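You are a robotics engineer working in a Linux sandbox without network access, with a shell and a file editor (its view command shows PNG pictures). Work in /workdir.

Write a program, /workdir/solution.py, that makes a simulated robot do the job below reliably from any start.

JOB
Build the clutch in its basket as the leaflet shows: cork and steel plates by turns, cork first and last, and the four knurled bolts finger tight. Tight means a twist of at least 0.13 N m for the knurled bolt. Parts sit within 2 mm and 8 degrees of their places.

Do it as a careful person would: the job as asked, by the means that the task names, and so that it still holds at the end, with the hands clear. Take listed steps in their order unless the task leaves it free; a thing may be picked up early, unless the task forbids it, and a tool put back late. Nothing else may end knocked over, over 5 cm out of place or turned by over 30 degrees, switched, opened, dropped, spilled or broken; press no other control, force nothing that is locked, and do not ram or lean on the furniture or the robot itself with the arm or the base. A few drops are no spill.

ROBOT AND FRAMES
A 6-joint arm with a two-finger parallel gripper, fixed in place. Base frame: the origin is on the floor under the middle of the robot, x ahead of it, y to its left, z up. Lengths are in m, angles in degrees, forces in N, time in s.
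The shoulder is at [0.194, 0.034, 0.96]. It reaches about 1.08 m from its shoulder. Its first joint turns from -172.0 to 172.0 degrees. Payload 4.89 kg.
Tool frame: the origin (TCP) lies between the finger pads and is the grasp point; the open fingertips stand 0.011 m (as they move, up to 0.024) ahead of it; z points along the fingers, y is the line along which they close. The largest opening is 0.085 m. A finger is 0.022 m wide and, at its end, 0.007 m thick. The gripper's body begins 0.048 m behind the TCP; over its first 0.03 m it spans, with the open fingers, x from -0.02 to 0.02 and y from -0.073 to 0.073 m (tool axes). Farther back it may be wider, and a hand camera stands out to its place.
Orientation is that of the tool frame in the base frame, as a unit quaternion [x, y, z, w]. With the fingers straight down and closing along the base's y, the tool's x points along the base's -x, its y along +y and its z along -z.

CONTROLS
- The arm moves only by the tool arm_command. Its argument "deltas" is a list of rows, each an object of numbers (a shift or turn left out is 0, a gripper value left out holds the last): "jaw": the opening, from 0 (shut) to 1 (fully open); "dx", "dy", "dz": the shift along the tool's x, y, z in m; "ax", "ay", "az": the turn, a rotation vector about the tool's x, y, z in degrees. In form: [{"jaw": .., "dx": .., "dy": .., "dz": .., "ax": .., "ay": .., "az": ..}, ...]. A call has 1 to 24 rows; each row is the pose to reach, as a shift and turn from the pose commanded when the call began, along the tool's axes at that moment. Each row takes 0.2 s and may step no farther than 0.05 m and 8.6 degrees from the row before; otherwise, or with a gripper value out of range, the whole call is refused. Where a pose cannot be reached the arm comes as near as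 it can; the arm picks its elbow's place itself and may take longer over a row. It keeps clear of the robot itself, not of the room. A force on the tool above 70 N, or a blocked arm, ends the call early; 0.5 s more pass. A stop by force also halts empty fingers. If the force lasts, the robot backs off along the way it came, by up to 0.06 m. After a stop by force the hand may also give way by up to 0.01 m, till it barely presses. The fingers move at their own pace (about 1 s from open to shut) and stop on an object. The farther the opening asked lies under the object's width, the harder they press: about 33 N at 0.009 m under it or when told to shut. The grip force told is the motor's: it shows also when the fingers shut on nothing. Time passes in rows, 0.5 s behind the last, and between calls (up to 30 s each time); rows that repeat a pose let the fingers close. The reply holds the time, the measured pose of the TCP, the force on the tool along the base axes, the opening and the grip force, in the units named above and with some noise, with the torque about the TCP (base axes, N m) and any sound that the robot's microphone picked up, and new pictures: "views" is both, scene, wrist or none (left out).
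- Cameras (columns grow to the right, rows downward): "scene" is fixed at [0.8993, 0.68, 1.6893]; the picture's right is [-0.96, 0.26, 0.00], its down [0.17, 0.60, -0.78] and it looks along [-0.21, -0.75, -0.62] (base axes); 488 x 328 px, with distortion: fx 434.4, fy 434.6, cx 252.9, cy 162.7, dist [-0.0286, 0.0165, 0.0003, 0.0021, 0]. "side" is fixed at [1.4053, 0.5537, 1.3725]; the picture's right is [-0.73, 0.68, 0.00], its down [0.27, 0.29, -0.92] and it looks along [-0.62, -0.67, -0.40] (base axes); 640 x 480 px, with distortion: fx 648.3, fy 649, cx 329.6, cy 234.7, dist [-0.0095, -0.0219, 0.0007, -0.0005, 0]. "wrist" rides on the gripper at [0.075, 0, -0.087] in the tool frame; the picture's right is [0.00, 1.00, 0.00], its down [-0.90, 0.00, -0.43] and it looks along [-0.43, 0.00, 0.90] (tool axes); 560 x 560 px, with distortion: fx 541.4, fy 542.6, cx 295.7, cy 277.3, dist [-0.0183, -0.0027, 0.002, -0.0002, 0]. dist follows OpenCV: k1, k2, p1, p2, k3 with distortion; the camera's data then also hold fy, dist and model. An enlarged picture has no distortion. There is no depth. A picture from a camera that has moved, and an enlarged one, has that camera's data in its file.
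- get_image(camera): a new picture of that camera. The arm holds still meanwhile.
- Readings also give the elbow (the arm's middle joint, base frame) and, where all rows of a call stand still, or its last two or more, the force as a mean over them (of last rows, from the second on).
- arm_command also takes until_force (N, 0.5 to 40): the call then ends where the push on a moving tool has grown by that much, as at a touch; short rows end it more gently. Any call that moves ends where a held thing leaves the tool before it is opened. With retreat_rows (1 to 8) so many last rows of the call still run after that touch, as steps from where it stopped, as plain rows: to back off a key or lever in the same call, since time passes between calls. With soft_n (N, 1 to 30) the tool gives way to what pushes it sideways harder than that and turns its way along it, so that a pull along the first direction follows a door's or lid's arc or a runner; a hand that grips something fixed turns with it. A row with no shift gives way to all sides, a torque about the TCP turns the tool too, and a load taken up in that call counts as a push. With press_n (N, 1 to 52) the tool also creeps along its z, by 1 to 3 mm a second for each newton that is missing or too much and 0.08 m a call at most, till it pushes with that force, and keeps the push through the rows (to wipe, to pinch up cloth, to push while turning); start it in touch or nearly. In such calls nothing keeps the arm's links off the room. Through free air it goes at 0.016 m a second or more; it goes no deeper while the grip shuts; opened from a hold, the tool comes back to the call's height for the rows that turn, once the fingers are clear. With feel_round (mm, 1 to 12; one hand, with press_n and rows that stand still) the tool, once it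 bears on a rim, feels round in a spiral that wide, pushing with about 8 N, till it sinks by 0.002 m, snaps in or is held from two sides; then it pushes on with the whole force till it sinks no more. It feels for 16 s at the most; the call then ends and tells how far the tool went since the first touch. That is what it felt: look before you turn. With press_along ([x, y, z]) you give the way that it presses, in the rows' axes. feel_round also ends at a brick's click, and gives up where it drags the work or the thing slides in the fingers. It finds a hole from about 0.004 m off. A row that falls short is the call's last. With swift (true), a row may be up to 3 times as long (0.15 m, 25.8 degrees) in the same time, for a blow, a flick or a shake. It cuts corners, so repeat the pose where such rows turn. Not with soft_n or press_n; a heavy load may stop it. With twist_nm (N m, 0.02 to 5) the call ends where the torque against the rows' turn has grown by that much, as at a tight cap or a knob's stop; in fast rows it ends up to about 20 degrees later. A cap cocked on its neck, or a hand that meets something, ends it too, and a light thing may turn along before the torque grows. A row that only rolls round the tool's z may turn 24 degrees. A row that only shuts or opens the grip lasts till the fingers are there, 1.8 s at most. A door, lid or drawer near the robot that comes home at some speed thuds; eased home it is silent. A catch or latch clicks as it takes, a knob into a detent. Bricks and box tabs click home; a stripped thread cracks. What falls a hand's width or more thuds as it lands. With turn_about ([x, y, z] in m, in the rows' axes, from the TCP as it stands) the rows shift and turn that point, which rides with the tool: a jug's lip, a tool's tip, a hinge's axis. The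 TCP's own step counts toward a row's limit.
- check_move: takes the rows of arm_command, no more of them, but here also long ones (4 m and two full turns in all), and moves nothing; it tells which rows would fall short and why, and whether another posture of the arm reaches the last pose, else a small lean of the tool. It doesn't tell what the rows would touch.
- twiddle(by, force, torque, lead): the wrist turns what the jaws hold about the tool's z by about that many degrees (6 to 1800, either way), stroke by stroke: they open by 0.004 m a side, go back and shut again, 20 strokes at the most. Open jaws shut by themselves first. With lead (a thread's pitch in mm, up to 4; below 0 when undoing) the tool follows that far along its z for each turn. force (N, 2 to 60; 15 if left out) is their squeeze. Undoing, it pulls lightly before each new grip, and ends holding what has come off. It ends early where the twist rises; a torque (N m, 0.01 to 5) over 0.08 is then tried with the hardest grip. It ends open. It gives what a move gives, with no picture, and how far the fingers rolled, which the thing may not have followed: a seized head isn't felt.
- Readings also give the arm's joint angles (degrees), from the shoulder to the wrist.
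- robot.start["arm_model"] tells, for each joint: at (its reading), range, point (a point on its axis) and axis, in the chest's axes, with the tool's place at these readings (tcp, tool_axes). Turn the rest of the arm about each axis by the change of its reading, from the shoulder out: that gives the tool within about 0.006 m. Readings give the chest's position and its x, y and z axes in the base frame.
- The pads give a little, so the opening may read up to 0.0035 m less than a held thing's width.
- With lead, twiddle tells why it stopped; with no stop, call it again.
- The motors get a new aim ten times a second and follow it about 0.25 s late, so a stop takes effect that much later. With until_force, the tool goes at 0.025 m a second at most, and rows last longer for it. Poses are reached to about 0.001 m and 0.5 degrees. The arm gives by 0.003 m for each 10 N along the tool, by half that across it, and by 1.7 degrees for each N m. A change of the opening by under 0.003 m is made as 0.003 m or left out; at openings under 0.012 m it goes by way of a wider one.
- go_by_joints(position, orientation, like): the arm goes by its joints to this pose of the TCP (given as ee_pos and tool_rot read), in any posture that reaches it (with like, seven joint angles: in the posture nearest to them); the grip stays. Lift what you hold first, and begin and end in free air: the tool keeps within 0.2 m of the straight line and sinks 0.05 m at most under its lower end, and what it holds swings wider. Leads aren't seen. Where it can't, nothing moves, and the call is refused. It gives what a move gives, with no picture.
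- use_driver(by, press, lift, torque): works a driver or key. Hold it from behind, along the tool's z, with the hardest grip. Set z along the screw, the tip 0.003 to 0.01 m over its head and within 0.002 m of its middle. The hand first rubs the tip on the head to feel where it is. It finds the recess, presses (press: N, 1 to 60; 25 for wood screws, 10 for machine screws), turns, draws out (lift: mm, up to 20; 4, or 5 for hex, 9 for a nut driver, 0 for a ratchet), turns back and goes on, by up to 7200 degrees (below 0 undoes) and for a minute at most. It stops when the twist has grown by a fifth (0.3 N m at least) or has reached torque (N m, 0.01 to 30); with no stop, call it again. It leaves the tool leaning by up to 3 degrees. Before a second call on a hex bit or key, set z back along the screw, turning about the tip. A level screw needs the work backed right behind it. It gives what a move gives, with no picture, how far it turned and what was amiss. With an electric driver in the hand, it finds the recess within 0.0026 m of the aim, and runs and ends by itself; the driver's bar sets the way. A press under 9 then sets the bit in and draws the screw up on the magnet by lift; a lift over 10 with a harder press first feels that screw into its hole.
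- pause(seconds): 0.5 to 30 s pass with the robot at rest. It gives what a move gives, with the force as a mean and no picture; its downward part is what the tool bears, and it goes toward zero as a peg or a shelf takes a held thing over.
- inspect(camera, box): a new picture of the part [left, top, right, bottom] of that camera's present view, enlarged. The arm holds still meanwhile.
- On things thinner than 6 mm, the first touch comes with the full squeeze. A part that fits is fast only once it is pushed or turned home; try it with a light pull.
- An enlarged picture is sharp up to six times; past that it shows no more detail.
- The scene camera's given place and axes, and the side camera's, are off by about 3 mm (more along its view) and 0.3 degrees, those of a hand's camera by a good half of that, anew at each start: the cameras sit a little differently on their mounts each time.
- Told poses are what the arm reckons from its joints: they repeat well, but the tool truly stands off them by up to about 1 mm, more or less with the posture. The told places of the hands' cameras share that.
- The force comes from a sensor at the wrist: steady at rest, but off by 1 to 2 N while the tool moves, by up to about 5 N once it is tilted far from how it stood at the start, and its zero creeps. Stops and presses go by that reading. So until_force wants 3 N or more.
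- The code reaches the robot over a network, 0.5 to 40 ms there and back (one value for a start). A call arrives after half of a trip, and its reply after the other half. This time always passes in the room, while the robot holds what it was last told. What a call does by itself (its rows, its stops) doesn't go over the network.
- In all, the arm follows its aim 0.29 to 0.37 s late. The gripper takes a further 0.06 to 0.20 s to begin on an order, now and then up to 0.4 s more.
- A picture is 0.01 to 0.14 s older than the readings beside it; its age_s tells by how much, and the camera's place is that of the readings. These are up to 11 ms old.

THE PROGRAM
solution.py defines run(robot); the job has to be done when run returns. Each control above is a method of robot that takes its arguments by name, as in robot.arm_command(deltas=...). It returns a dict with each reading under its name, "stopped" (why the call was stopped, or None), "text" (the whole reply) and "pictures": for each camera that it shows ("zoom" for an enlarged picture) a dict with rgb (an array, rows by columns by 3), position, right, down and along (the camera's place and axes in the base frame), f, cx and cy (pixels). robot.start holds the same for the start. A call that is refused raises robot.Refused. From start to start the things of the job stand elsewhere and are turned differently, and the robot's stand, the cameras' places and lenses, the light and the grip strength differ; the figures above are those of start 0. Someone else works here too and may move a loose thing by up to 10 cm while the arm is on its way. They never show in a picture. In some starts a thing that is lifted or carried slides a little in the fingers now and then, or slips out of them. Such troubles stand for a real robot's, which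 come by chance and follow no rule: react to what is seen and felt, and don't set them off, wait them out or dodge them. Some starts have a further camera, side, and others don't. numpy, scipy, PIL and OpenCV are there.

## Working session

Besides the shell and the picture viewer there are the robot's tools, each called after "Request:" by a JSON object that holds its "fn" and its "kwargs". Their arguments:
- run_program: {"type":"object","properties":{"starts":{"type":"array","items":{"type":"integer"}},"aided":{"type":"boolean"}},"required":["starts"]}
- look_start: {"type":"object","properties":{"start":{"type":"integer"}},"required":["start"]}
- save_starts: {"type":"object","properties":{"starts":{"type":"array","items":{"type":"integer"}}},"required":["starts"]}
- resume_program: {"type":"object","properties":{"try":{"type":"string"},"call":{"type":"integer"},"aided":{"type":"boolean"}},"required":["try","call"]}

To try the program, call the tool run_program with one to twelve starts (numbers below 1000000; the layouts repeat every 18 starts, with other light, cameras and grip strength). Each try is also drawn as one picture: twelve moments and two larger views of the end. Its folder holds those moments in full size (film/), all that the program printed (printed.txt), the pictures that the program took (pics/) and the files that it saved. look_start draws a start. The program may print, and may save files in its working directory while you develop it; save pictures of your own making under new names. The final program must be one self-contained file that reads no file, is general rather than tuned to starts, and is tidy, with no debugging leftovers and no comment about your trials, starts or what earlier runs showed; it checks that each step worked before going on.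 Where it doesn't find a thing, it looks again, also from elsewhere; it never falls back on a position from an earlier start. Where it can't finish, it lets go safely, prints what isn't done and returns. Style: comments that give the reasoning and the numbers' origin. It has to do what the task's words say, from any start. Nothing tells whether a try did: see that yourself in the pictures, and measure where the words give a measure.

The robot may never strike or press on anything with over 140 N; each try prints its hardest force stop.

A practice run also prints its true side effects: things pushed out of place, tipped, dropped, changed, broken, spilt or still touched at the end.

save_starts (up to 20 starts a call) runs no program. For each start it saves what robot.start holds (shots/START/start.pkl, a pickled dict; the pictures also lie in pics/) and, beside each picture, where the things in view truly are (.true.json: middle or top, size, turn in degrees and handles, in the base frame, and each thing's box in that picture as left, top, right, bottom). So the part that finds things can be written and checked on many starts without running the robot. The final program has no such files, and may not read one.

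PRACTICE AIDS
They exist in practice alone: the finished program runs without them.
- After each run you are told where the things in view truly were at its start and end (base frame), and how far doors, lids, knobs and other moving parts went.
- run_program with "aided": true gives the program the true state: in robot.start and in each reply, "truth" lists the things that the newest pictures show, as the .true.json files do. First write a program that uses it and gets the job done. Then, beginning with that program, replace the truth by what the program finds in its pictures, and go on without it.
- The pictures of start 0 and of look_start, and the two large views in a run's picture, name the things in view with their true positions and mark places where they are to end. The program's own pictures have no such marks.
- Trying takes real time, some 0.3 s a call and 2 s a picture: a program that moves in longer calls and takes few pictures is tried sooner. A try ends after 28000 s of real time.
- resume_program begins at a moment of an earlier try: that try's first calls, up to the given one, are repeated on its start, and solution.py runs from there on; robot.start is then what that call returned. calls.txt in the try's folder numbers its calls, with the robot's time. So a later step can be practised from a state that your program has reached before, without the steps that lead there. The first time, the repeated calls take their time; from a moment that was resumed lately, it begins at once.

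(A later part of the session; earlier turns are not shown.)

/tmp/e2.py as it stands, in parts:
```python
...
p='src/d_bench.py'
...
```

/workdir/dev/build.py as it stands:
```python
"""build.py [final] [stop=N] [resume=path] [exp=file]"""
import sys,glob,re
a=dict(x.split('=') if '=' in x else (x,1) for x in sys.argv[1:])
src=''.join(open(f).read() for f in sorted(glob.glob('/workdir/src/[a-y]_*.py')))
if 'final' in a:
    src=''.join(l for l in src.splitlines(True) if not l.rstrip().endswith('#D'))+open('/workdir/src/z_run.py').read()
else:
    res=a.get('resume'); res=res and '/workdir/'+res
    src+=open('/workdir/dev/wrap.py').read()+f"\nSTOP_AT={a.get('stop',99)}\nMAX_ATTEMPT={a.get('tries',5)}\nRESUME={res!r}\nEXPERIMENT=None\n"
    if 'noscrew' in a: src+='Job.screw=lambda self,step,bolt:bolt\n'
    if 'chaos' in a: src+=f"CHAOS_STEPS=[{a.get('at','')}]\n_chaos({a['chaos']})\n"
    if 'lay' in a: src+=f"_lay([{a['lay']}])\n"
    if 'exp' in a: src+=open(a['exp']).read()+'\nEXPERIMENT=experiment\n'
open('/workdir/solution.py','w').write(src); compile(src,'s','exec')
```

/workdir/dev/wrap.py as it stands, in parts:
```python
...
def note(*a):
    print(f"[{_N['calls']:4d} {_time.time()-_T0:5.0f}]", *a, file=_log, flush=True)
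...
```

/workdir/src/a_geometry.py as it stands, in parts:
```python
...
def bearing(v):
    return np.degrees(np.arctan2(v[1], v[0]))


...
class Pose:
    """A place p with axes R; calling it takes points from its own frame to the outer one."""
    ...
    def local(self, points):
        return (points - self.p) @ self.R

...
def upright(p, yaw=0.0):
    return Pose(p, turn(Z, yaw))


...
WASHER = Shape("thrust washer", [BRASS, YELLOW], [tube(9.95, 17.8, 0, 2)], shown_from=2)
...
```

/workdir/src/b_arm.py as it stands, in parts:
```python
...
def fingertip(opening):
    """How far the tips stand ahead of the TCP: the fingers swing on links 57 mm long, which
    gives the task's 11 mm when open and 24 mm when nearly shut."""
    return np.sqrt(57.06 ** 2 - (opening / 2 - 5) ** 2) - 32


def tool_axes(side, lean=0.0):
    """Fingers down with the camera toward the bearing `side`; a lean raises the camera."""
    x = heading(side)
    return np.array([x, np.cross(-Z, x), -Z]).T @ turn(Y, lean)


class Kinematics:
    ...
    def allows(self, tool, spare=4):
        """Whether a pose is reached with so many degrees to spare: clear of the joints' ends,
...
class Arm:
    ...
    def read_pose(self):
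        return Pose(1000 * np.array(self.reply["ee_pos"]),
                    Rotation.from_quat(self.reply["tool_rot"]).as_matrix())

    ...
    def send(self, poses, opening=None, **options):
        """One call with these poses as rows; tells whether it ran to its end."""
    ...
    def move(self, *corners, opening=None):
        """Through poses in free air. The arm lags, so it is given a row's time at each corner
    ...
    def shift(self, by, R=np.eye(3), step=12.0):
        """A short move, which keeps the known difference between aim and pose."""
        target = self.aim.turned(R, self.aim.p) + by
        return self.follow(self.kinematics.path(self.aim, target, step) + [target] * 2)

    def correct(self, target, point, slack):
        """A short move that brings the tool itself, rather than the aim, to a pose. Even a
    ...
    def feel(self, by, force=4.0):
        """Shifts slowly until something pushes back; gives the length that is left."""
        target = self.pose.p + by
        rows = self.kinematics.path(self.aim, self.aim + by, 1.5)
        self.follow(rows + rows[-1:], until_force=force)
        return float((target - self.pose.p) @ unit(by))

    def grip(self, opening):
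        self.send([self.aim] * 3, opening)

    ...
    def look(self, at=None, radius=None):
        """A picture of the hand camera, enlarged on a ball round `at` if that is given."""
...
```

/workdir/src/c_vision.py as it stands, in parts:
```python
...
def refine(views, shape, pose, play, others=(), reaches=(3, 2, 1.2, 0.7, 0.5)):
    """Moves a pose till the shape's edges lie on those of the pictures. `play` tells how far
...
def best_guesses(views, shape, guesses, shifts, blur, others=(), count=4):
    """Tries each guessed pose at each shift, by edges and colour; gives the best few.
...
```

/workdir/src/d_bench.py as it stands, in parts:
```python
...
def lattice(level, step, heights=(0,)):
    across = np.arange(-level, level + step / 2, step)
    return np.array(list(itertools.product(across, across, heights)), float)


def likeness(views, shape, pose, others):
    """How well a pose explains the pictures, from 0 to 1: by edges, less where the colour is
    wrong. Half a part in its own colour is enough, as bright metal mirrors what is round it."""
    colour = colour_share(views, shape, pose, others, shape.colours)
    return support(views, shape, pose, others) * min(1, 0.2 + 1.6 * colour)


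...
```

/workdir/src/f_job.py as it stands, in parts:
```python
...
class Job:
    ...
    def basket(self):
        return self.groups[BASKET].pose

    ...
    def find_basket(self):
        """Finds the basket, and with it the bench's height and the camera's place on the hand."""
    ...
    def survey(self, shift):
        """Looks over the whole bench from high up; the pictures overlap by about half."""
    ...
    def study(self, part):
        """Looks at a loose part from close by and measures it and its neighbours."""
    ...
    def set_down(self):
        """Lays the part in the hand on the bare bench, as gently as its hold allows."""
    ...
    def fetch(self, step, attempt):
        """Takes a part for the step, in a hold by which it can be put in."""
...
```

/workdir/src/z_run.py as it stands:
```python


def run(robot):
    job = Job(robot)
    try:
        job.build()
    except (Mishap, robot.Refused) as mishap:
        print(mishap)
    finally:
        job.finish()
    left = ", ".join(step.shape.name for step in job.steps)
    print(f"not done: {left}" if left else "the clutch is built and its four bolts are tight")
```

```bash
cd /workdir && for s in 0 1 2 3 4 5; do echo "-- $s"; grep "hover\|gripped\|MISHAP\|== step" runs/041_start$s/log.txt | cut -c13-100 | awk '/== step/{st=$4" "$5} /hover/{h=$0; sub(/.*lean/,"lean",h)} /gripped/{ if (h !~ /spread 4.5/) print st, h, $0} /MISHAP/{print "     ",substr($0,1,50)}'; done
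```

```text
-- 0
thrust washer lean 10 spread 2    gripped 30.7 of 35.6 short -1.41 [-1.5, 1.1, 4.7] 0.0
       MISHAP the fingers missed the thrust washer k 5
thrust washer lean 10 spread 2    gripped 35.2 of 35.6 short -2.29 [-0.6, 0.7, 3.1] 18.5
cork plate lean 10 spread 2    gripped 16.8 of 18.5 short -2.31 [0.3, -0.3, 3.4] 17.7
       MISHAP a part slipped out of the fingers k 21
       MISHAP the cork plate has been moved k 25
       MISHAP a move ended early (stopped in row 6: the 
cork plate lean 10 spread 2    gripped 16.8 of 18.5 short -1.92 [-0.9, -0.3, 3.7] 19.4
       MISHAP a part slipped out of the fingers k 43
cork plate lean 10 spread 2    gripped 16.8 of 18.5 short -2.06 [-1.3, -0.3, 2.4] 17.4
       MISHAP a part slipped out of the fingers k 47
       MISHAP a move ended early (stopped in row 4: the 
steel plate lean 11 spread 2    gripped 8.5 of 14.1 short -1.69 [-1.2, 0.9, 5.6] 0.1
       MISHAP the fingers missed the steel plate k 62
steel plate lean 10 spread 2    gripped 14.0 of 14.1 short -1.4 [-0.5, -0.4, 1.3] 19.0
-- 1
thrust washer lean 10 spread 2    gripped 35.2 of 35.6 short -1.89 [0.3, 0.4, 2.7] 21.6
cork plate lean 10 spread 2    gripped 17.2 of 18.5 short -1.38 [0.2, 0.2, 2.1] 17.8
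       MISHAP a part slipped out of the fingers k 22
steel plate lean 10 spread 2    gripped 14.0 of 14.1 short -1.92 [0.6, 0.8, 0.4] 21.7
cork plate lean 10 spread 2    gripped 17.2 of 18.5 short -2.25 [-0.1, 0.3, 0.1] 17.1
steel plate lean 10 spread 2    gripped 14.0 of 14.1 short -1.81 [-1.4, 0.4, 0.1] 21.8
-- 2
thrust washer lean 10 spread 2    gripped 35.6 of 35.6 short -2.31 [-1.1, 0.8, 2.9] 17.4
cork plate lean 10 spread 2    gripped 17.2 of 18.5 short -2.57 [0.2, 0.8, 3.1] 18.4
steel plate lean 10 spread 2    gripped 14.0 of 14.1 short -2.41 [-0.5, 0.4, 0.8] 17.1
cork plate lean 10 spread 2    gripped 16.8 of 18.5 short -2.82 [-1.0, 1.0, 3.5] 18.4
       MISHAP a part slipped out of the fingers k 31
cork plate lean 10 spread 2    gripped 17.2 of 18.5 short -2.44 [-0.2, -0.8, 2.6] 18.5
steel plate lean 10 spread 2    gripped 14.0 of 14.1 short -2.01 [0.5, -0.4, 0.4] 16.7
-- 3
thrust washer lean 10 spread 2    gripped 35.5 of 35.6 short -1.79 [0.5, -0.4, 1.2] 20.2
cork plate lean 10 spread 2    gripped 17.3 of 18.5 short -2.31 [-0.7, 0.2, 3.6] 18.2
steel plate lean 10 spread 2    gripped 14.1 of 14.1 short -2.46 [0.5, 0.9, 0.6] 19.7
cork plate lean 10 spread 2    gripped 16.7 of 18.5 short -2.4 [0.3, 1.3, 2.5] 18.6
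       MISHAP a part slipped out of the fingers k 32
cork plate lean 10 spread 2    gripped 16.7 of 18.5 short -1.68 [0.3, 0.9, 2.6] 18.6
       MISHAP a part slipped out of the fingers k 36
steel plate lean 10 spread 2    gripped 14.1 of 14.1 short -2.4 [0.1, 0.1, 0.4] 17.6
-- 4
thrust washer lean 10 spread 2    gripped 35.5 of 35.6 short -2.0 [-0.3, -0.7, 3.3] 21.3
cork plate lean 10 spread 2    gripped 16.8 of 18.5 short -2.26 [0.4, -0.5, 2.6] 18.4
steel plate lean 10 spread 2    gripped 13.9 of 14.1 short -2.34 [1.1, -0.8, 1.0] 21.3
cork plate lean 10 spread 2    gripped 16.8 of 18.5 short -1.69 [-0.3, -1.1, 3.8] 19.2
       MISHAP a part slipped out of the fingers k 32
cork plate lean 10 spread 2    gripped 16.8 of 18.5 short -1.74 [0.3, -0.5, 3.1] 19.0
       MISHAP a move ended early (stopped in row 7: the 
steel plate lean 10 spread 2    gripped 13.9 of 14.1 short -1.89 [-0.4, -0.7, 0.5] 22.8
-- 5
thrust washer lean 10 spread 2    gripped 30.0 of 35.6 short -2.5 [-0.7, 0.0, 5.1] 0.1
       MISHAP the fingers missed the thrust washer k 5
thrust washer lean 10 spread 2    gripped 29.7 of 35.6 short -2.54 [0.7, 0.4, 5.5] 0.0
       MISHAP the fingers missed the thrust washer k 9
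thrust washer lean 10 spread 2    gripped 30.0 of 35.6 short -2.45 [-0.3, -1.6, 4.1] 0.2
       MISHAP the fingers missed the thrust washer k 13
thrust washer lean 10 spread 2    gripped 30.5 of 35.6 short -2.57 [0.2, -0.8, 4.9] 0.1
       MISHAP the fingers missed the thrust washer k 17
```

```bash
cd /workdir && cat > dev/x_corner.py <<'EOF'
def experiment(job):
    arm=job.arm; job.find_basket(); job.survey(0*Z); shape=WASHER; w=35.6
    job.fetch(job.steps[0],0); job.set_down(); part=job.loose[-1]; job.study(part)
    rng=np.random.default_rng(int(job.basket.p[0]*10)); floor=job.basket.p[2]
    home=bearing(arm.kinematics.base-part.centre)
    for i in range(36):
        slant=rng.choice([5,10,15,22,30])*rng.choice([-1,1]); inset=rng.choice([-0.5,1,2.5,4]); press=rng.choice([0,2.5]); under=rng.choice([2.5,5.5,30]); side=home+rng.choice([-60,-30,0,30,60])
        R=tool_axes(side,slant); low=R[:,0]*-np.sign(R[2,0])
        def at(p): return Pose(p*[1,1,0]+floor*Z-low*(11-inset)-R[:,2]*fingertip(w),R)
        if not arm.kinematics.allows(at(part.centre)+40*Z): continue
        arm.move(at(part.centre)+22*Z,opening=w+4)
        view=arm.look(part.centre,45)
        g=best_guesses([view],shape,[upright(part.pose.p)],lattice(22,1.5),1.2,(),1)[0]
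        part.pose=refine([view],shape,g,(2,0.05,0.1,2),(),(2.5,1.5,0.8,0.5)); like=likeness([view],shape,part.pose,())
        if like<0.5: note('lost',like); break
        arm.correct(at(part.centre)+5*Z,Z*fingertip(w),1.5)
        left=arm.feel(-11*Z); T=arm.read_pose(); off=T.local(part.centre); roll=np.degrees(np.arcsin(T.R[2,1]))
        if press: arm.send([arm.aim+-press*Z]*2)
        arm.grip(w-under); o=arm.opening; f=arm.reply['contact_force'][2]
        arm.shift(10*Z); ok=arm.opening>w-1 and arm.reply['grasp_force']>5
        note('T',int(ok),int(o>w-1),slant,inset,press,under,'side',round(side-home),'x',round(off[0],1),'y',round(off[1],1),'roll',round(roll,2),'left',round(left,1),'f',f,'g',arm.reply['grasp_force'])
        if ok: arm.shift(-8*Z)
        arm.grip(w+5); arm.shift(20*Z)
EOF
python3 dev/build.py exp=dev/x_corner.py
```

```text
(no output)
```

Request:
{"fn": "run_program", "kwargs": {"starts": [0,2,4,5]}}

```text
start 0: the program ran to its end; ended at 507 s after 334 calls; force stops 1, the hardest at 70 N; side effects: none; picture: runs/042_start0/film.png
truly, at the start (base frame, m): thrust washer middle [0.736, -0.545, 0.759], turned -135.0 degrees; clutch hub middle [0.475, -0.412, 0.764], turned 167.0 degrees; pressure plate middle [0.394, -0.767, 0.766], turned -157.0 degrees; cork plate middle [0.691, -0.177, 0.759], turned -135.0 degrees; steel plate middle [0.384, -0.554, 0.759], turned -135.0 degrees; cork plate middle [0.585, -0.283, 0.759], turned -135.0 degrees; steel plate middle [0.278, -0.66, 0.759], turned -135.0 degrees; cork plate middle [0.793, -0.279, 0.759], turned -135.0 degrees; steel plate middle [0.486, -0.655, 0.759], turned -135.0 degrees; cork plate middle [0.687, -0.385, 0.759], turned -135.0 degrees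; thrust button middle [0.351, -0.644, 0.758], turned -61.0 degrees; clutch spring middle [0.872, -0.1, 0.752], turned -84.0 degrees; clutch spring middle [0.74, -0.073, 0.752], turned 120.0 degrees; clutch spring middle [0.959, -0.333, 0.752], turned 38.0 degrees; clutch spring middle [0.819, -0.053, 0.752], turned -172.0 degrees; knurled bolt middle [0.136, -0.811, 0.749], turned -135.0 degrees
truly, at the end (base frame, m): thrust washer middle [0.755, -0.457, 0.741], turned -143.0 degrees; clutch hub middle [0.475, -0.412, 0.764], turned 167.0 degrees; pressure plate middle [0.394, -0.767, 0.766], turned -157.0 degrees; cork plate middle [0.691, -0.177, 0.759], turned -135.0 degrees; steel plate middle [0.384, -0.554, 0.759], turned -135.0 degrees; cork plate middle [0.585, -0.283, 0.759], turned -135.0 degrees; steel plate middle [0.278, -0.66, 0.759], turned -135.0 degrees; cork plate middle [0.793, -0.279, 0.759], turned -135.0 degrees; steel plate middle [0.486, -0.655, 0.759], turned -135.0 degrees; cork plate middle [0.687, -0.385, 0.759], turned -135.0 degrees; thrust button middle [0.351, -0.644, 0.758], turned -61.0 degrees; clutch spring middle [0.872, -0.1, 0.752], turned -84.0 degrees; clutch spring middle [0.74, -0.073, 0.752], turned 120.0 degrees; clutch spring middle [0.959, -0.333, 0.752], turned 38.0 degrees; clutch spring middle [0.819, -0.053, 0.752], turned -172.0 degrees; knurled bolt middle [0.136, -0.811, 0.749], turned -135.0 degrees
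steps left 19

start 2: the program ran to its end; ended at 532 s after 337 calls; force stops 0; side effects: none; picture: runs/042_start2/film.png
truly, at the start (base frame, m): thrust washer middle [0.649, -0.58, 0.759], turned -140.0 degrees; clutch hub middle [0.377, -0.446, 0.764], turned -76.0 degrees; pressure plate middle [0.278, -0.755, 0.765], turned 109.0 degrees; cork plate middle [0.624, -0.242, 0.759], turned -135.0 degrees; steel plate middle [0.284, -0.585, 0.759], turned -133.0 degrees; cork plate middle [0.518, -0.348, 0.759], turned -135.0 degrees; steel plate middle [0.181, -0.695, 0.759], turned -133.0 degrees; cork plate middle [0.726, -0.344, 0.759], turned -135.0 degrees; steel plate middle [0.389, -0.684, 0.759], turned -133.0 degrees; cork plate middle [0.62, -0.45, 0.759], turned -135.0 degrees; thrust button middle [0.632, -0.523, 0.75], turned 128.0 degrees; clutch spring middle [0.533, -0.215, 0.752], turned -129.0 degrees; clutch spring middle [0.818, -0.387, 0.752], turned 107.0 degrees; clutch spring middle [0.886, -0.436, 0.752], turned -49.0 degrees; clutch spring middle [0.799, -0.15, 0.752], turned -88.0 degrees; knurled bolt middle [0.052, -0.686, 0.749], turned 173.0 degrees
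truly, at the end (base frame, m): thrust washer middle [0.892, -0.21, 0.741], turned -115.0 degrees; clutch hub middle [0.377, -0.446, 0.764], turned -76.0 degrees; pressure plate middle [0.278, -0.755, 0.765], turned 109.0 degrees; cork plate middle [0.624, -0.242, 0.759], turned -135.0 degrees; steel plate middle [0.284, -0.585, 0.759], turned -133.0 degrees; cork plate middle [0.518, -0.348, 0.759], turned -135.0 degrees; steel plate middle [0.181, -0.695, 0.759], turned -133.0 degrees; cork plate middle [0.726, -0.344, 0.759], turned -135.0 degrees; steel plate middle [0.389, -0.684, 0.759], turned -133.0 degrees; cork plate middle [0.62, -0.45, 0.759], turned -135.0 degrees; thrust button middle [0.632, -0.523, 0.75], turned 128.0 degrees; clutch spring middle [0.533, -0.215, 0.752], turned -129.0 degrees; clutch spring middle [0.818, -0.387, 0.752], turned 107.0 degrees; clutch spring middle [0.886, -0.436, 0.752], turned -49.0 degrees; clutch spring middle [0.799, -0.15, 0.752], turned -88.0 degrees; knurled bolt middle [0.052, -0.686, 0.749], turned 173.0 degrees
steps left 19

start 4: the program ran to its end; ended at 523 s after 340 calls; force stops 0; side effects: none; picture: runs/042_start4/film.png
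truly, at the start (base frame, m): thrust washer middle [0.611, 0.459, 0.759], turned -39.0 degrees; clutch hub middle [0.441, 0.234, 0.764], turned -38.0 degrees; pressure plate middle [0.786, 0.146, 0.766], turned 26.0 degrees; cork plate middle [0.246, 0.473, 0.759], turned -47.0 degrees; steel plate middle [0.579, 0.125, 0.759], turned -42.0 degrees; cork plate middle [0.349, 0.363, 0.759], turned -47.0 degrees; steel plate middle [0.691, 0.024, 0.759], turned -42.0 degrees; cork plate middle [0.352, 0.571, 0.759], turned -47.0 degrees; steel plate middle [0.675, 0.232, 0.759], turned -42.0 degrees; cork plate middle [0.454, 0.461, 0.759], turned -47.0 degrees; thrust button middle [0.863, 0.253, 0.75], turned -108.0 degrees; clutch spring middle [0.318, 0.74, 0.752], turned -11.0 degrees; clutch spring middle [0.113, 0.603, 0.752], turned -1.0 degrees; clutch spring middle [0.243, 0.65, 0.76], turned -171.0 degrees; clutch spring middle [0.192, 0.4, 0.752], turned -178.0 degrees; knurled bolt middle [0.73, -0.093, 0.749], turned -149.0 degrees
truly, at the end (base frame, m): thrust washer middle [0.615, 0.659, 0.741], turned -32.0 degrees; clutch hub middle [0.441, 0.234, 0.764], turned -38.0 degrees; pressure plate middle [0.786, 0.146, 0.766], turned 26.0 degrees; cork plate middle [0.246, 0.473, 0.759], turned -47.0 degrees; steel plate middle [0.579, 0.125, 0.759], turned -42.0 degrees; cork plate middle [0.349, 0.363, 0.759], turned -47.0 degrees; steel plate middle [0.691, 0.024, 0.759], turned -42.0 degrees; cork plate middle [0.352, 0.571, 0.759], turned -47.0 degrees; steel plate middle [0.675, 0.232, 0.759], turned -42.0 degrees; cork plate middle [0.454, 0.461, 0.759], turned -47.0 degrees; thrust button middle [0.863, 0.253, 0.75], turned -108.0 degrees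; clutch spring middle [0.318, 0.74, 0.752], turned -11.0 degrees; clutch spring middle [0.113, 0.603, 0.752], turned -1.0 degrees; clutch spring middle [0.243, 0.65, 0.76], turned -171.0 degrees; clutch spring middle [0.192, 0.4, 0.752], turned -178.0 degrees; knurled bolt middle [0.73, -0.093, 0.749], turned -149.0 degrees
steps left 19

start 5: the program ran to its end; ended at 522 s after 323 calls; force stops 0; side effects: none; picture: runs/042_start5/film.png
truly, at the start (base frame, m): thrust washer middle [0.699, -0.461, 0.759], turned -132.0 degrees; clutch hub middle [0.396, -0.309, 0.764], turned -101.0 degrees; pressure plate middle [0.351, -0.638, 0.767], turned 133.0 degrees; cork plate middle [0.66, -0.136, 0.759], turned -135.0 degrees; steel plate middle [0.313, -0.483, 0.759], turned -135.0 degrees; cork plate middle [0.554, -0.243, 0.759], turned -135.0 degrees; steel plate middle [0.207, -0.589, 0.759], turned -135.0 degrees; cork plate middle [0.762, -0.238, 0.759], turned -135.0 degrees; steel plate middle [0.415, -0.585, 0.759], turned -135.0 degrees; cork plate middle [0.655, -0.344, 0.759], turned -135.0 degrees; thrust button middle [0.33, -0.492, 0.758], turned 78.0 degrees; clutch spring middle [0.596, -0.068, 0.752], turned -125.0 degrees; clutch spring middle [0.856, -0.283, 0.752], turned -80.0 degrees; clutch spring middle [0.811, -0.466, 0.752], turned 112.0 degrees; clutch spring middle [0.766, -0.435, 0.752], turned 37.0 degrees; knurled bolt middle [0.079, -0.668, 0.749], turned -6.0 degrees
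truly, at the end (base frame, m): thrust washer middle [0.815, -0.374, 0.741], turned -138.0 degrees; clutch hub middle [0.396, -0.309, 0.764], turned -101.0 degrees; pressure plate middle [0.351, -0.638, 0.767], turned 133.0 degrees; cork plate middle [0.66, -0.136, 0.759], turned -135.0 degrees; steel plate middle [0.313, -0.483, 0.759], turned -135.0 degrees; cork plate middle [0.554, -0.243, 0.759], turned -135.0 degrees; steel plate middle [0.207, -0.589, 0.759], turned -135.0 degrees; cork plate middle [0.762, -0.238, 0.759], turned -135.0 degrees; steel plate middle [0.415, -0.585, 0.759], turned -135.0 degrees; cork plate middle [0.655, -0.344, 0.759], turned -135.0 degrees; thrust button middle [0.33, -0.492, 0.758], turned 78.0 degrees; clutch spring middle [0.596, -0.068, 0.752], turned -125.0 degrees; clutch spring middle [0.856, -0.283, 0.752], turned -80.0 degrees; clutch spring middle [0.811, -0.466, 0.752], turned 112.0 degrees; clutch spring middle [0.732, -0.388, 0.752], turned 40.0 degrees; knurled bolt middle [0.079, -0.668, 0.749], turned -6.0 degrees
steps left 19
```

```bash
cd /workdir && python3 - <<'EOF'
import glob,collections,numpy as np
rows=[]
for f in sorted(glob.glob('/workdir/runs/042_*/log.txt')):
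    for l in open(f):
        a=l[13:].split()
        if a and a[0]=='T': rows.append(dict(start=f[23:29],ok=int(a[1]),first=int(a[2]),slant=int(a[3]),ab=abs(int(a[3])),inset=float(a[4]),press=float(a[5]),under=float(a[6]),side=int(a[8]),roll=round(abs(float(a[14]))*4)/4))
        elif 'lost' in l or 'Error' in l: print(f,l)
for k in 'start','slant','ab','inset','press','under','side','roll':
    d=collections.defaultdict(list)
    for r in rows: d[r[k]].append(r['ok'])
    print(k,{v:f'{sum(x)}/{len(x)}' for v,x in sorted(d.items())})
d=collections.defaultdict(list)
for r in rows: d[r['ab'],r['inset']].append(r['ok'])
for ab in 5,10,15,22,30: print(ab,[f"{sum(d[ab,i])}/{len(d[ab,i])}" for i in (-0.5,1,2.5,4)])
print(sum(r['first'] for r in rows),sum(r['ok'] for r in rows),len(rows))
EOF
```

```text
start {'0/log.': '21/30', '2/log.': '24/30', '4/log.': '12/32', '5/log.': '15/30'}
slant {-30: '10/19', -22: '5/8', -15: '6/11', -10: '12/16', -5: '10/17', 5: '6/15', 10: '10/15', 15: '9/12', 22: '3/7', 30: '1/2'}
ab {5: '16/32', 10: '22/31', 15: '15/23', 22: '8/15', 30: '11/21'}
inset {-0.5: '26/36', 1.0: '19/27', 2.5: '14/29', 4.0: '13/30'}
press {0.0: '39/74', 2.5: '33/48'}
under {2.5: '29/46', 5.5: '17/28', 30.0: '26/48'}
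side {-60: '17/24', -30: '14/20', 0: '14/21', 30: '14/29', 60: '13/28'}
roll {0.0: '56/89', 0.25: '16/25', 0.5: '0/5', 0.75: '0/1', 1.25: '0/2'}
5 ['4/8', '2/3', '4/8', '6/13']
10 ['9/11', '5/8', '4/6', '4/6']
15 ['5/7', '5/7', '3/5', '2/4']
22 ['5/6', '2/3', '1/5', '0/1']
30 ['3/4', '5/6', '2/5', '1/6']
78 72 122
```

```bash
cd /workdir && python3 - <<'EOF'
import glob,collections,numpy as np
rows=[]
for f in sorted(glob.glob('/workdir/runs/042_*/log.txt')):
    for l in open(f):
        a=l[13:].split()
        if a and a[0]=='T': rows.append(dict(start=f[23:29],ok=int(a[1]),first=int(a[2]),ab=abs(int(a[3])),inset=float(a[4]),press=float(a[5]),under=float(a[6]),roll=abs(float(a[14])),x=float(a[10]),y=float(a[12]),left=float(a[16])))
rows=[r for r in rows if r['roll']<0.4]
for cond,name in (lambda r:r['inset']<=1,'inset<=1'),(lambda r:r['inset']>1,'inset>1'):
  for u in 2.5,5.5,30:
    print(name,u,[(p,sum(r['ok'] for r in x),sum(r['first'] for r in x),len(x)) for p in (0,2.5) for x in [[r for r in rows if cond(r) and r['under']==u and r['press']==p]]])
EOF
```

```text
inset<=1 2.5 [(0, 7, 7, 9), (2.5, 10, 10, 12)]
inset<=1 5.5 [(0, 7, 8, 8), (2.5, 3, 3, 4)]
inset<=1 30 [(0, 11, 11, 18), (2.5, 7, 8, 8)]
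inset>1 2.5 [(0, 7, 8, 14), (2.5, 5, 6, 9)]
inset>1 5.5 [(0, 3, 4, 9), (2.5, 4, 4, 5)]
inset>1 30 [(0, 4, 4, 12), (2.5, 4, 5, 7)]
```

```bash
cd /workdir && wc -l src/*.py && cat src/e_plan.py
```

```text
   335 src/a_geometry.py
   236 src/b_arm.py
   290 src/c_vision.py
   336 src/d_bench.py
   245 src/e_plan.py
   568 src/f_job.py
    12 src/z_run.py
  2022 total


# --------------------------------------------------------------------------------------------
# Planning grasps and ways
# --------------------------------------------------------------------------------------------

# Behind the fingers: the gripper's body as the task gives it, its thicker back, and the camera.
HAND = np.array([[(-20, -73, -78), (20, 73, -48)], [(-40, -45, -190), (40, 45, -70)],
                 [(58, -17, -118), (99, 17, -78)]])
HOUSING = 70.0  # a ball of this radius holds a wrist motor
RELEASE = 2.0  # each finger backs off by this much to let go


def hand_boxes(opening, spread=0.0):
    return np.concatenate([finger_boxes(opening, spread), HAND])


def lowest(tool, boxes):
    """The height of the lowest corner of boxes that ride on the tool."""
    return tool.p[2] + (boxes * tool.R[2]).min(1).sum(1).min()


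class Room:
    """What the hand has to keep clear of: the bench's top, and points all over the things."""

    def __init__(self, kinematics, floor, things, thinned=1):
        self.kinematics, self.floor = kinematics, floor
        self.points = cKDTree(np.concatenate([thing.skin[::thinned] for thing in things]))

    def gap(self, tool, boxes, enough, spare=4):
        """How far boxes on the tool, and the wrist, stay from everything, up to `enough`.
        A pose out of reach has no gap."""
        if not self.kinematics.allows(tool, spare):
            return 0.0
        wrist = self.points.query(self.kinematics.housings(tool), distance_upper_bound=2 * HOUSING)[0]
        gap = min(enough, lowest(tool, boxes) - self.floor, wrist.min() - HOUSING)
        for low, high in boxes:
            if gap <= 0:
                return 0.0
            near = self.points.query_ball_point(tool((low + high) / 2), np.linalg.norm(high - low) / 2 + gap,
                                                return_sorted=False)
            if near:
                p = tool.local(self.points.data[near])
                gap = min(gap, np.linalg.norm(np.maximum(low - p, p - high).clip(0), axis=1).min())
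        return gap

    def arch(self, start, end, boxes, aside=0 * Z):
        """The corners of the lowest way up, across and down that keeps 12 mm clear, or None.
        Carried low, a part that slips doesn't fall far. After its first 50 mm, the rise may
        slant `aside`."""
        for height in self.floor + np.geomspace(20, 420, 22):
            a, b = (pose + Z * max(0, height - pose.p[2]) for pose in (start, end))
            across = [start + Z * min(a.p[2] - start.p[2], 50), a + aside, b] if aside.any() else [a, b]
            poses = itertools.chain(across, *(self.kinematics.path(*pair, 20) for pair in itertools.pairwise(across)))
            if all(self.gap(pose, boxes, 12, 2.5) >= 12 for pose in poses):
                corners = [start, *across, end]
                return [pose for pose, after in itertools.pairwise(corners) if (pose.p != after.p).any()
                        or (pose.R != after.R).any()] + [end]
        return None

    def way(self, start, end, boxes, home):
        """The corners of a clear way, or None. At the edge of its reach the arm can't go
        straight up or straight across; then the way leads through `home`."""
        def to_home(pose):
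            asides = [far * heading(a) for far in (0, 70, 160) for a in range(0, 360, 45 if far else 360)]
            return next(filter(None, (self.arch(pose, home, boxes, aside) for aside in asides)), None)

        corners = self.arch(start, end, boxes)
        if corners is None:
            out, back = to_home(start), to_home(end)
            corners = out and back and out + back[-2::-1]
        return corners and corners[1:]


class Grasp:
    """A tool pose in a part's frame, with the part's width there and a cost: 0 is a deep,
    straight hold, and about 10 stands for as much risk as 30 degrees of lean. Fingers that
    shut farther than `least` don't have the part. With `grope` they go on by up to that much,
    to feel for what it lies on."""

    def __init__(self, point, closing, pointing, depth, width, cost, least=None, grope=0.0):
        R = np.array([np.cross(closing, pointing), closing, pointing]).T
        self.tool = Pose(point + pointing * (depth - fingertip(width)), R)
        self.width, self.cost, self.grope = width, cost, grope
        self.least = least or max(width - 4, width / 2)


# Where the large parts are held: radius and height of the spot, its bearings, the width there,
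# and how far the tips go past it. The plates are wider than the hand opens, so they are pinched
# across their wall at a tab or tooth; the hub is held across two posts, the pressure plate by
# its boss with the fingers between the holes.
HOLDS = {WASHER: (0, 1, range(0, 180, 10), 35.6, (3, 2)),
         HUB: (0, 40, (45, 135), 61.8, (7,)),
         CORK: (49.65, 1.5, range(0, 360, 45), 18.5, (3.5, 2.3)),
         STEEL: (45.35, 1, range(0, 360, 45), 14.1, (3, 1.8)),
         PRESSURE_PLATE: (0, 10, (0, 90), 22.7, (4.5,))}
THIN = (WASHER, CORK, STEEL)
# Radius and thickness of their outer rims.
RIMS = {WASHER: (17.8, 2), HUB: (52.4, FLANGE), CORK: (53, 3), STEEL: (52.4, 2), PRESSURE_PLATE: (52.4, 4)}
# The small parts are held by a cylinder: its lower and upper end, and its width. The thin ones
# serve for taking a part out of a tight spot.
BARRELS = {BUTTON: [(STEM, 18.5, 17.0), (1, STEM, 9.2)],
           SPRING: [(0, 24, 16.1)],
           BOLT: [(16.7, 26.3, HEAD), (1.2, SHANK, 5.9)]}


def grasps(part):
    """The ways to hold a part as it lies."""
    shape, up = part.shape, part.pose.R[2]
    if shape in HOLDS:
        radius, height, bearings, width, depths = HOLDS[shape]
        ways = [(slant, 0, depth) for slant in (0, -10, 10, -20, 20) for depth in depths] + [(0, 6, depths[0]), (0, -6, depths[0])]
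        if shape in THIN:
            # Lying flat, these can't be had with the tips' blunt ends, which ride up on them.
            # The pads' corners do bite, when they are right down on the face underneath.
            ways += [(slant, 9 * np.sign(slant), depth) for slant in (-15, -10, 10, 15) for depth in (2.5, -0.5, -1.5)]
        for a, sign, (slant, aside, depth) in itertools.product(bearings, (1, -1), ways):
            closing, pointing = heading(a), turn(heading(a), slant) @ -Z * np.sign(up[2])
            # `depth` is that of the 22 mm wide pad's lower corner; at the spot less is left.
            left = depth - (11 - abs(aside)) * abs(np.sin(np.radians(slant)))
            if depth < 0 or shape.height - height + left > 2.7:
                yield Grasp(radius * closing + height * Z + aside * np.cross(closing, pointing), sign * closing, pointing,
                            left, width, 4 * (depths[0] - left) + 1.5 * abs(aside), grope=6 * (depth < 0))
        return
    for foot, top, width in BARRELS[shape]:
        line = np.linspace(foot, top, 41)[:, None] * Z
        middle = line.mean(0)
        for a, slant in itertools.product(bearing(up) + np.arange(0, 360, 15), range(-180, 180, 9)):
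            closing = heading(a)
            pointing = turn(closing, slant) @ -Z
            if abs(closing @ up) > 0.55 or angle_between(pointing, -up) > 58:
                continue
            axes = np.array([pointing, np.cross(closing, pointing)]).T
            deep, wide = ((line - middle) @ axes).T
            wider = (shape.skin[shape.skin @ closing > width / 2 + 0.5] - middle) @ axes
            for depth, aside in itertools.product((7, 5.5, 4, 2.5, 1, -0.5, -2, -4), (0, -2.5, 2.5, -5, 5, -8, 8)):
                # The pads touch the cylinder along a line; the more of it, the firmer the hold.
                held = (top - foot) * np.mean((deep < depth - 0.5) & (abs(wide - aside) < 10))
                if held > (5 if len(wider) else 3) and not ((wider[:, 0] < depth + 1) & (abs(wider[:, 1] - aside) < 12)).any():
                    cost = 2 * max(0, 9 - held) + 0.2 * abs(aside) + 15 * abs(closing @ up) + 8 * (len(wider) > 0)
                    yield Grasp(middle + aside * axes[:, 1], closing, pointing, depth, width, cost)


def rough_grasps(part):
    """Holds that serve only for laying a part elsewhere. A large one that stands steeply is
    pinched by the faces of its rim. A small one that lies hemmed in is taken across in any
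    direction, though it may turn as the fingers shut."""
    shape, up = part.shape, part.pose.R[2]
    if shape in LARGE:
        radius, thickness = RIMS[shape]
        for a, sign, slant in itertools.product(range(0, 360, 15), (1, -1), range(-30, 31, 15)):
            yield Grasp(radius * heading(a) + Z * thickness / 2, sign * Z, -heading(a + slant), 9, thickness, abs(slant) / 5)
        return
    heavy = Z * np.mean(BARRELS[shape][0][:2])
    level = unit(np.cross(up, unit(np.cross(Z, up)) if abs(up[2]) < 0.9 else X))
    for a, slant, aside in itertools.product(range(0, 360, 10), range(-30, 31, 15), range(-6, 7, 3)):
        closing = turn(up, a) @ level
        pointing = turn(closing, slant) @ -up
        sideways = np.cross(closing, pointing)
        across = (shape.skin[abs((shape.skin - heavy) @ sideways - aside) < 11] - heavy) @ closing
        point = heavy + aside * sideways + closing * (across.min() + across.max()) / 2
        for depth in 6, 3:
            width = np.ptp(across)
            yield Grasp(point, closing, pointing, depth, width, 10 - depth + abs(aside) + width / 2, least=3)


def lean_cost(up):
    """Leaning costs more and more, and the camera had better be on the upper side.
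    `up` is the upright direction in the tool's axes, or several of them."""
    return (np.degrees(np.arccos(np.clip(-up[..., 2], -1, 1))) / 10) ** 2 + 6 * np.maximum(0, -up[..., 0])


def tightness(gap):
    """The cost of coming close: poses are right to about half a millimetre."""
    return np.inf if gap < 0.3 else 6 / gap - 2


def flipped(shape, pose):
    return pose.turned(turn(pose.R[:, 0], 180), pose(shape.middle))


def spins(shape, pose):
    """The poses that are the same for a part as the given one."""
    ends = [pose, flipped(shape, pose)] if shape is SPRING else [pose]
    return [end @ upright(0 * Z, a) for end in ends for a in range(0, 360, shape.period or 15)]


def plan_release(room, start, hold, width, places):
    """Of the places for a part that is held so, the one that is best to reach and to let go
    at, coming from the tool pose `start`; gives cost and place."""
    kinematics, boxes = room.kinematics, hand_boxes(width, RELEASE)
    roll, options = kinematics.joints(start)[5], []
    for place in places:
        tool = place @ hold
        if tool.axis[2] < -0.45 and kinematics.allows(tool) and kinematics.allows(tool + 80 * Z):
            options.append((lean_cost(tool.R[2]) + abs(kinematics.joints(tool)[5] - roll) / 90, place))
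    best = np.inf, None
    for cost, place in sorted(options, key=first):
        if cost < best[0]:
            best = min(best, (cost + tightness(room.gap(place @ hold, boxes, 3)), place), key=first)
    return best


def plan_grasp(room, part, choice, places):
    """The best grasp of a choice by which a part can be taken from where it is to one of the
    places, with the fingers' spread for taking it; or None."""
    if not places:
        return None
    ups, options = np.array([place.R[2] for place in places]), []
    for grasp in choice:
        arrival = lean_cost(ups @ grasp.tool.R).min()
        options.append((grasp.cost + lean_cost(part.pose.R[2] @ grasp.tool.R) + arrival, arrival, grasp))
    best_cost, best = 90, None
    for least, arrival, grasp in sorted(options, key=first):
        if least >= best_cost - 1:
            break
        tool = part.pose @ grasp.tool
        if not room.kinematics.allows(tool + 70 * Z):
            continue
        tight, spread = min((tightness(room.gap(tool, hand_boxes(grasp.width, spread), 3)) + extra, spread)
                            for spread, extra in ([(2, 0)] if grasp.grope else [(4.5, 0), (2, 3)]))
        if least + tight < best_cost - 1:
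            cost = least + tight - arrival + plan_release(room, tool, grasp.tool, grasp.width, places)[0]
            if cost < best_cost:
                best_cost, best = cost, (grasp, spread)
    note("   grasp cost", round(best_cost, 1), "of", len(options))  #D
    return best


def plan_views(room, start, point, distance):
    """Two tool poses for looking at a point: steeply from above, yet about 35 degrees apart,
    so that they tell its height."""
    kinematics, boxes, options = room.kinematics, hand_boxes(OPEN), []
    for side, lean in itertools.product(range(0, 360, 30), (43, 25, 7, -11, -29)):
        tool = view_pose(point, distance, side, lean)
        if room.gap(tool, boxes, 15, 6) >= 15:
            options.append((tool, kinematics.joints(tool)[5], abs(lean - STRAIGHT_DOWN)))
    roll = kinematics.joints(start)[5]

    def cost(pair):
        (a, roll_a, slant_a), (b, roll_b, slant_b) = pair
        apart = angle_between(a.R @ CAMERA_AXIS, b.R @ CAMERA_AXIS)
        return ((slant_a ** 2 + slant_b ** 2) / 40 + 3 * max(0, 35 - apart)
                + (abs(roll_a - roll) + abs(roll_b - roll_a)) / 15)
    return [tool for tool, _, _ in min(itertools.permutations(options, 2), key=cost, default=options)]
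```

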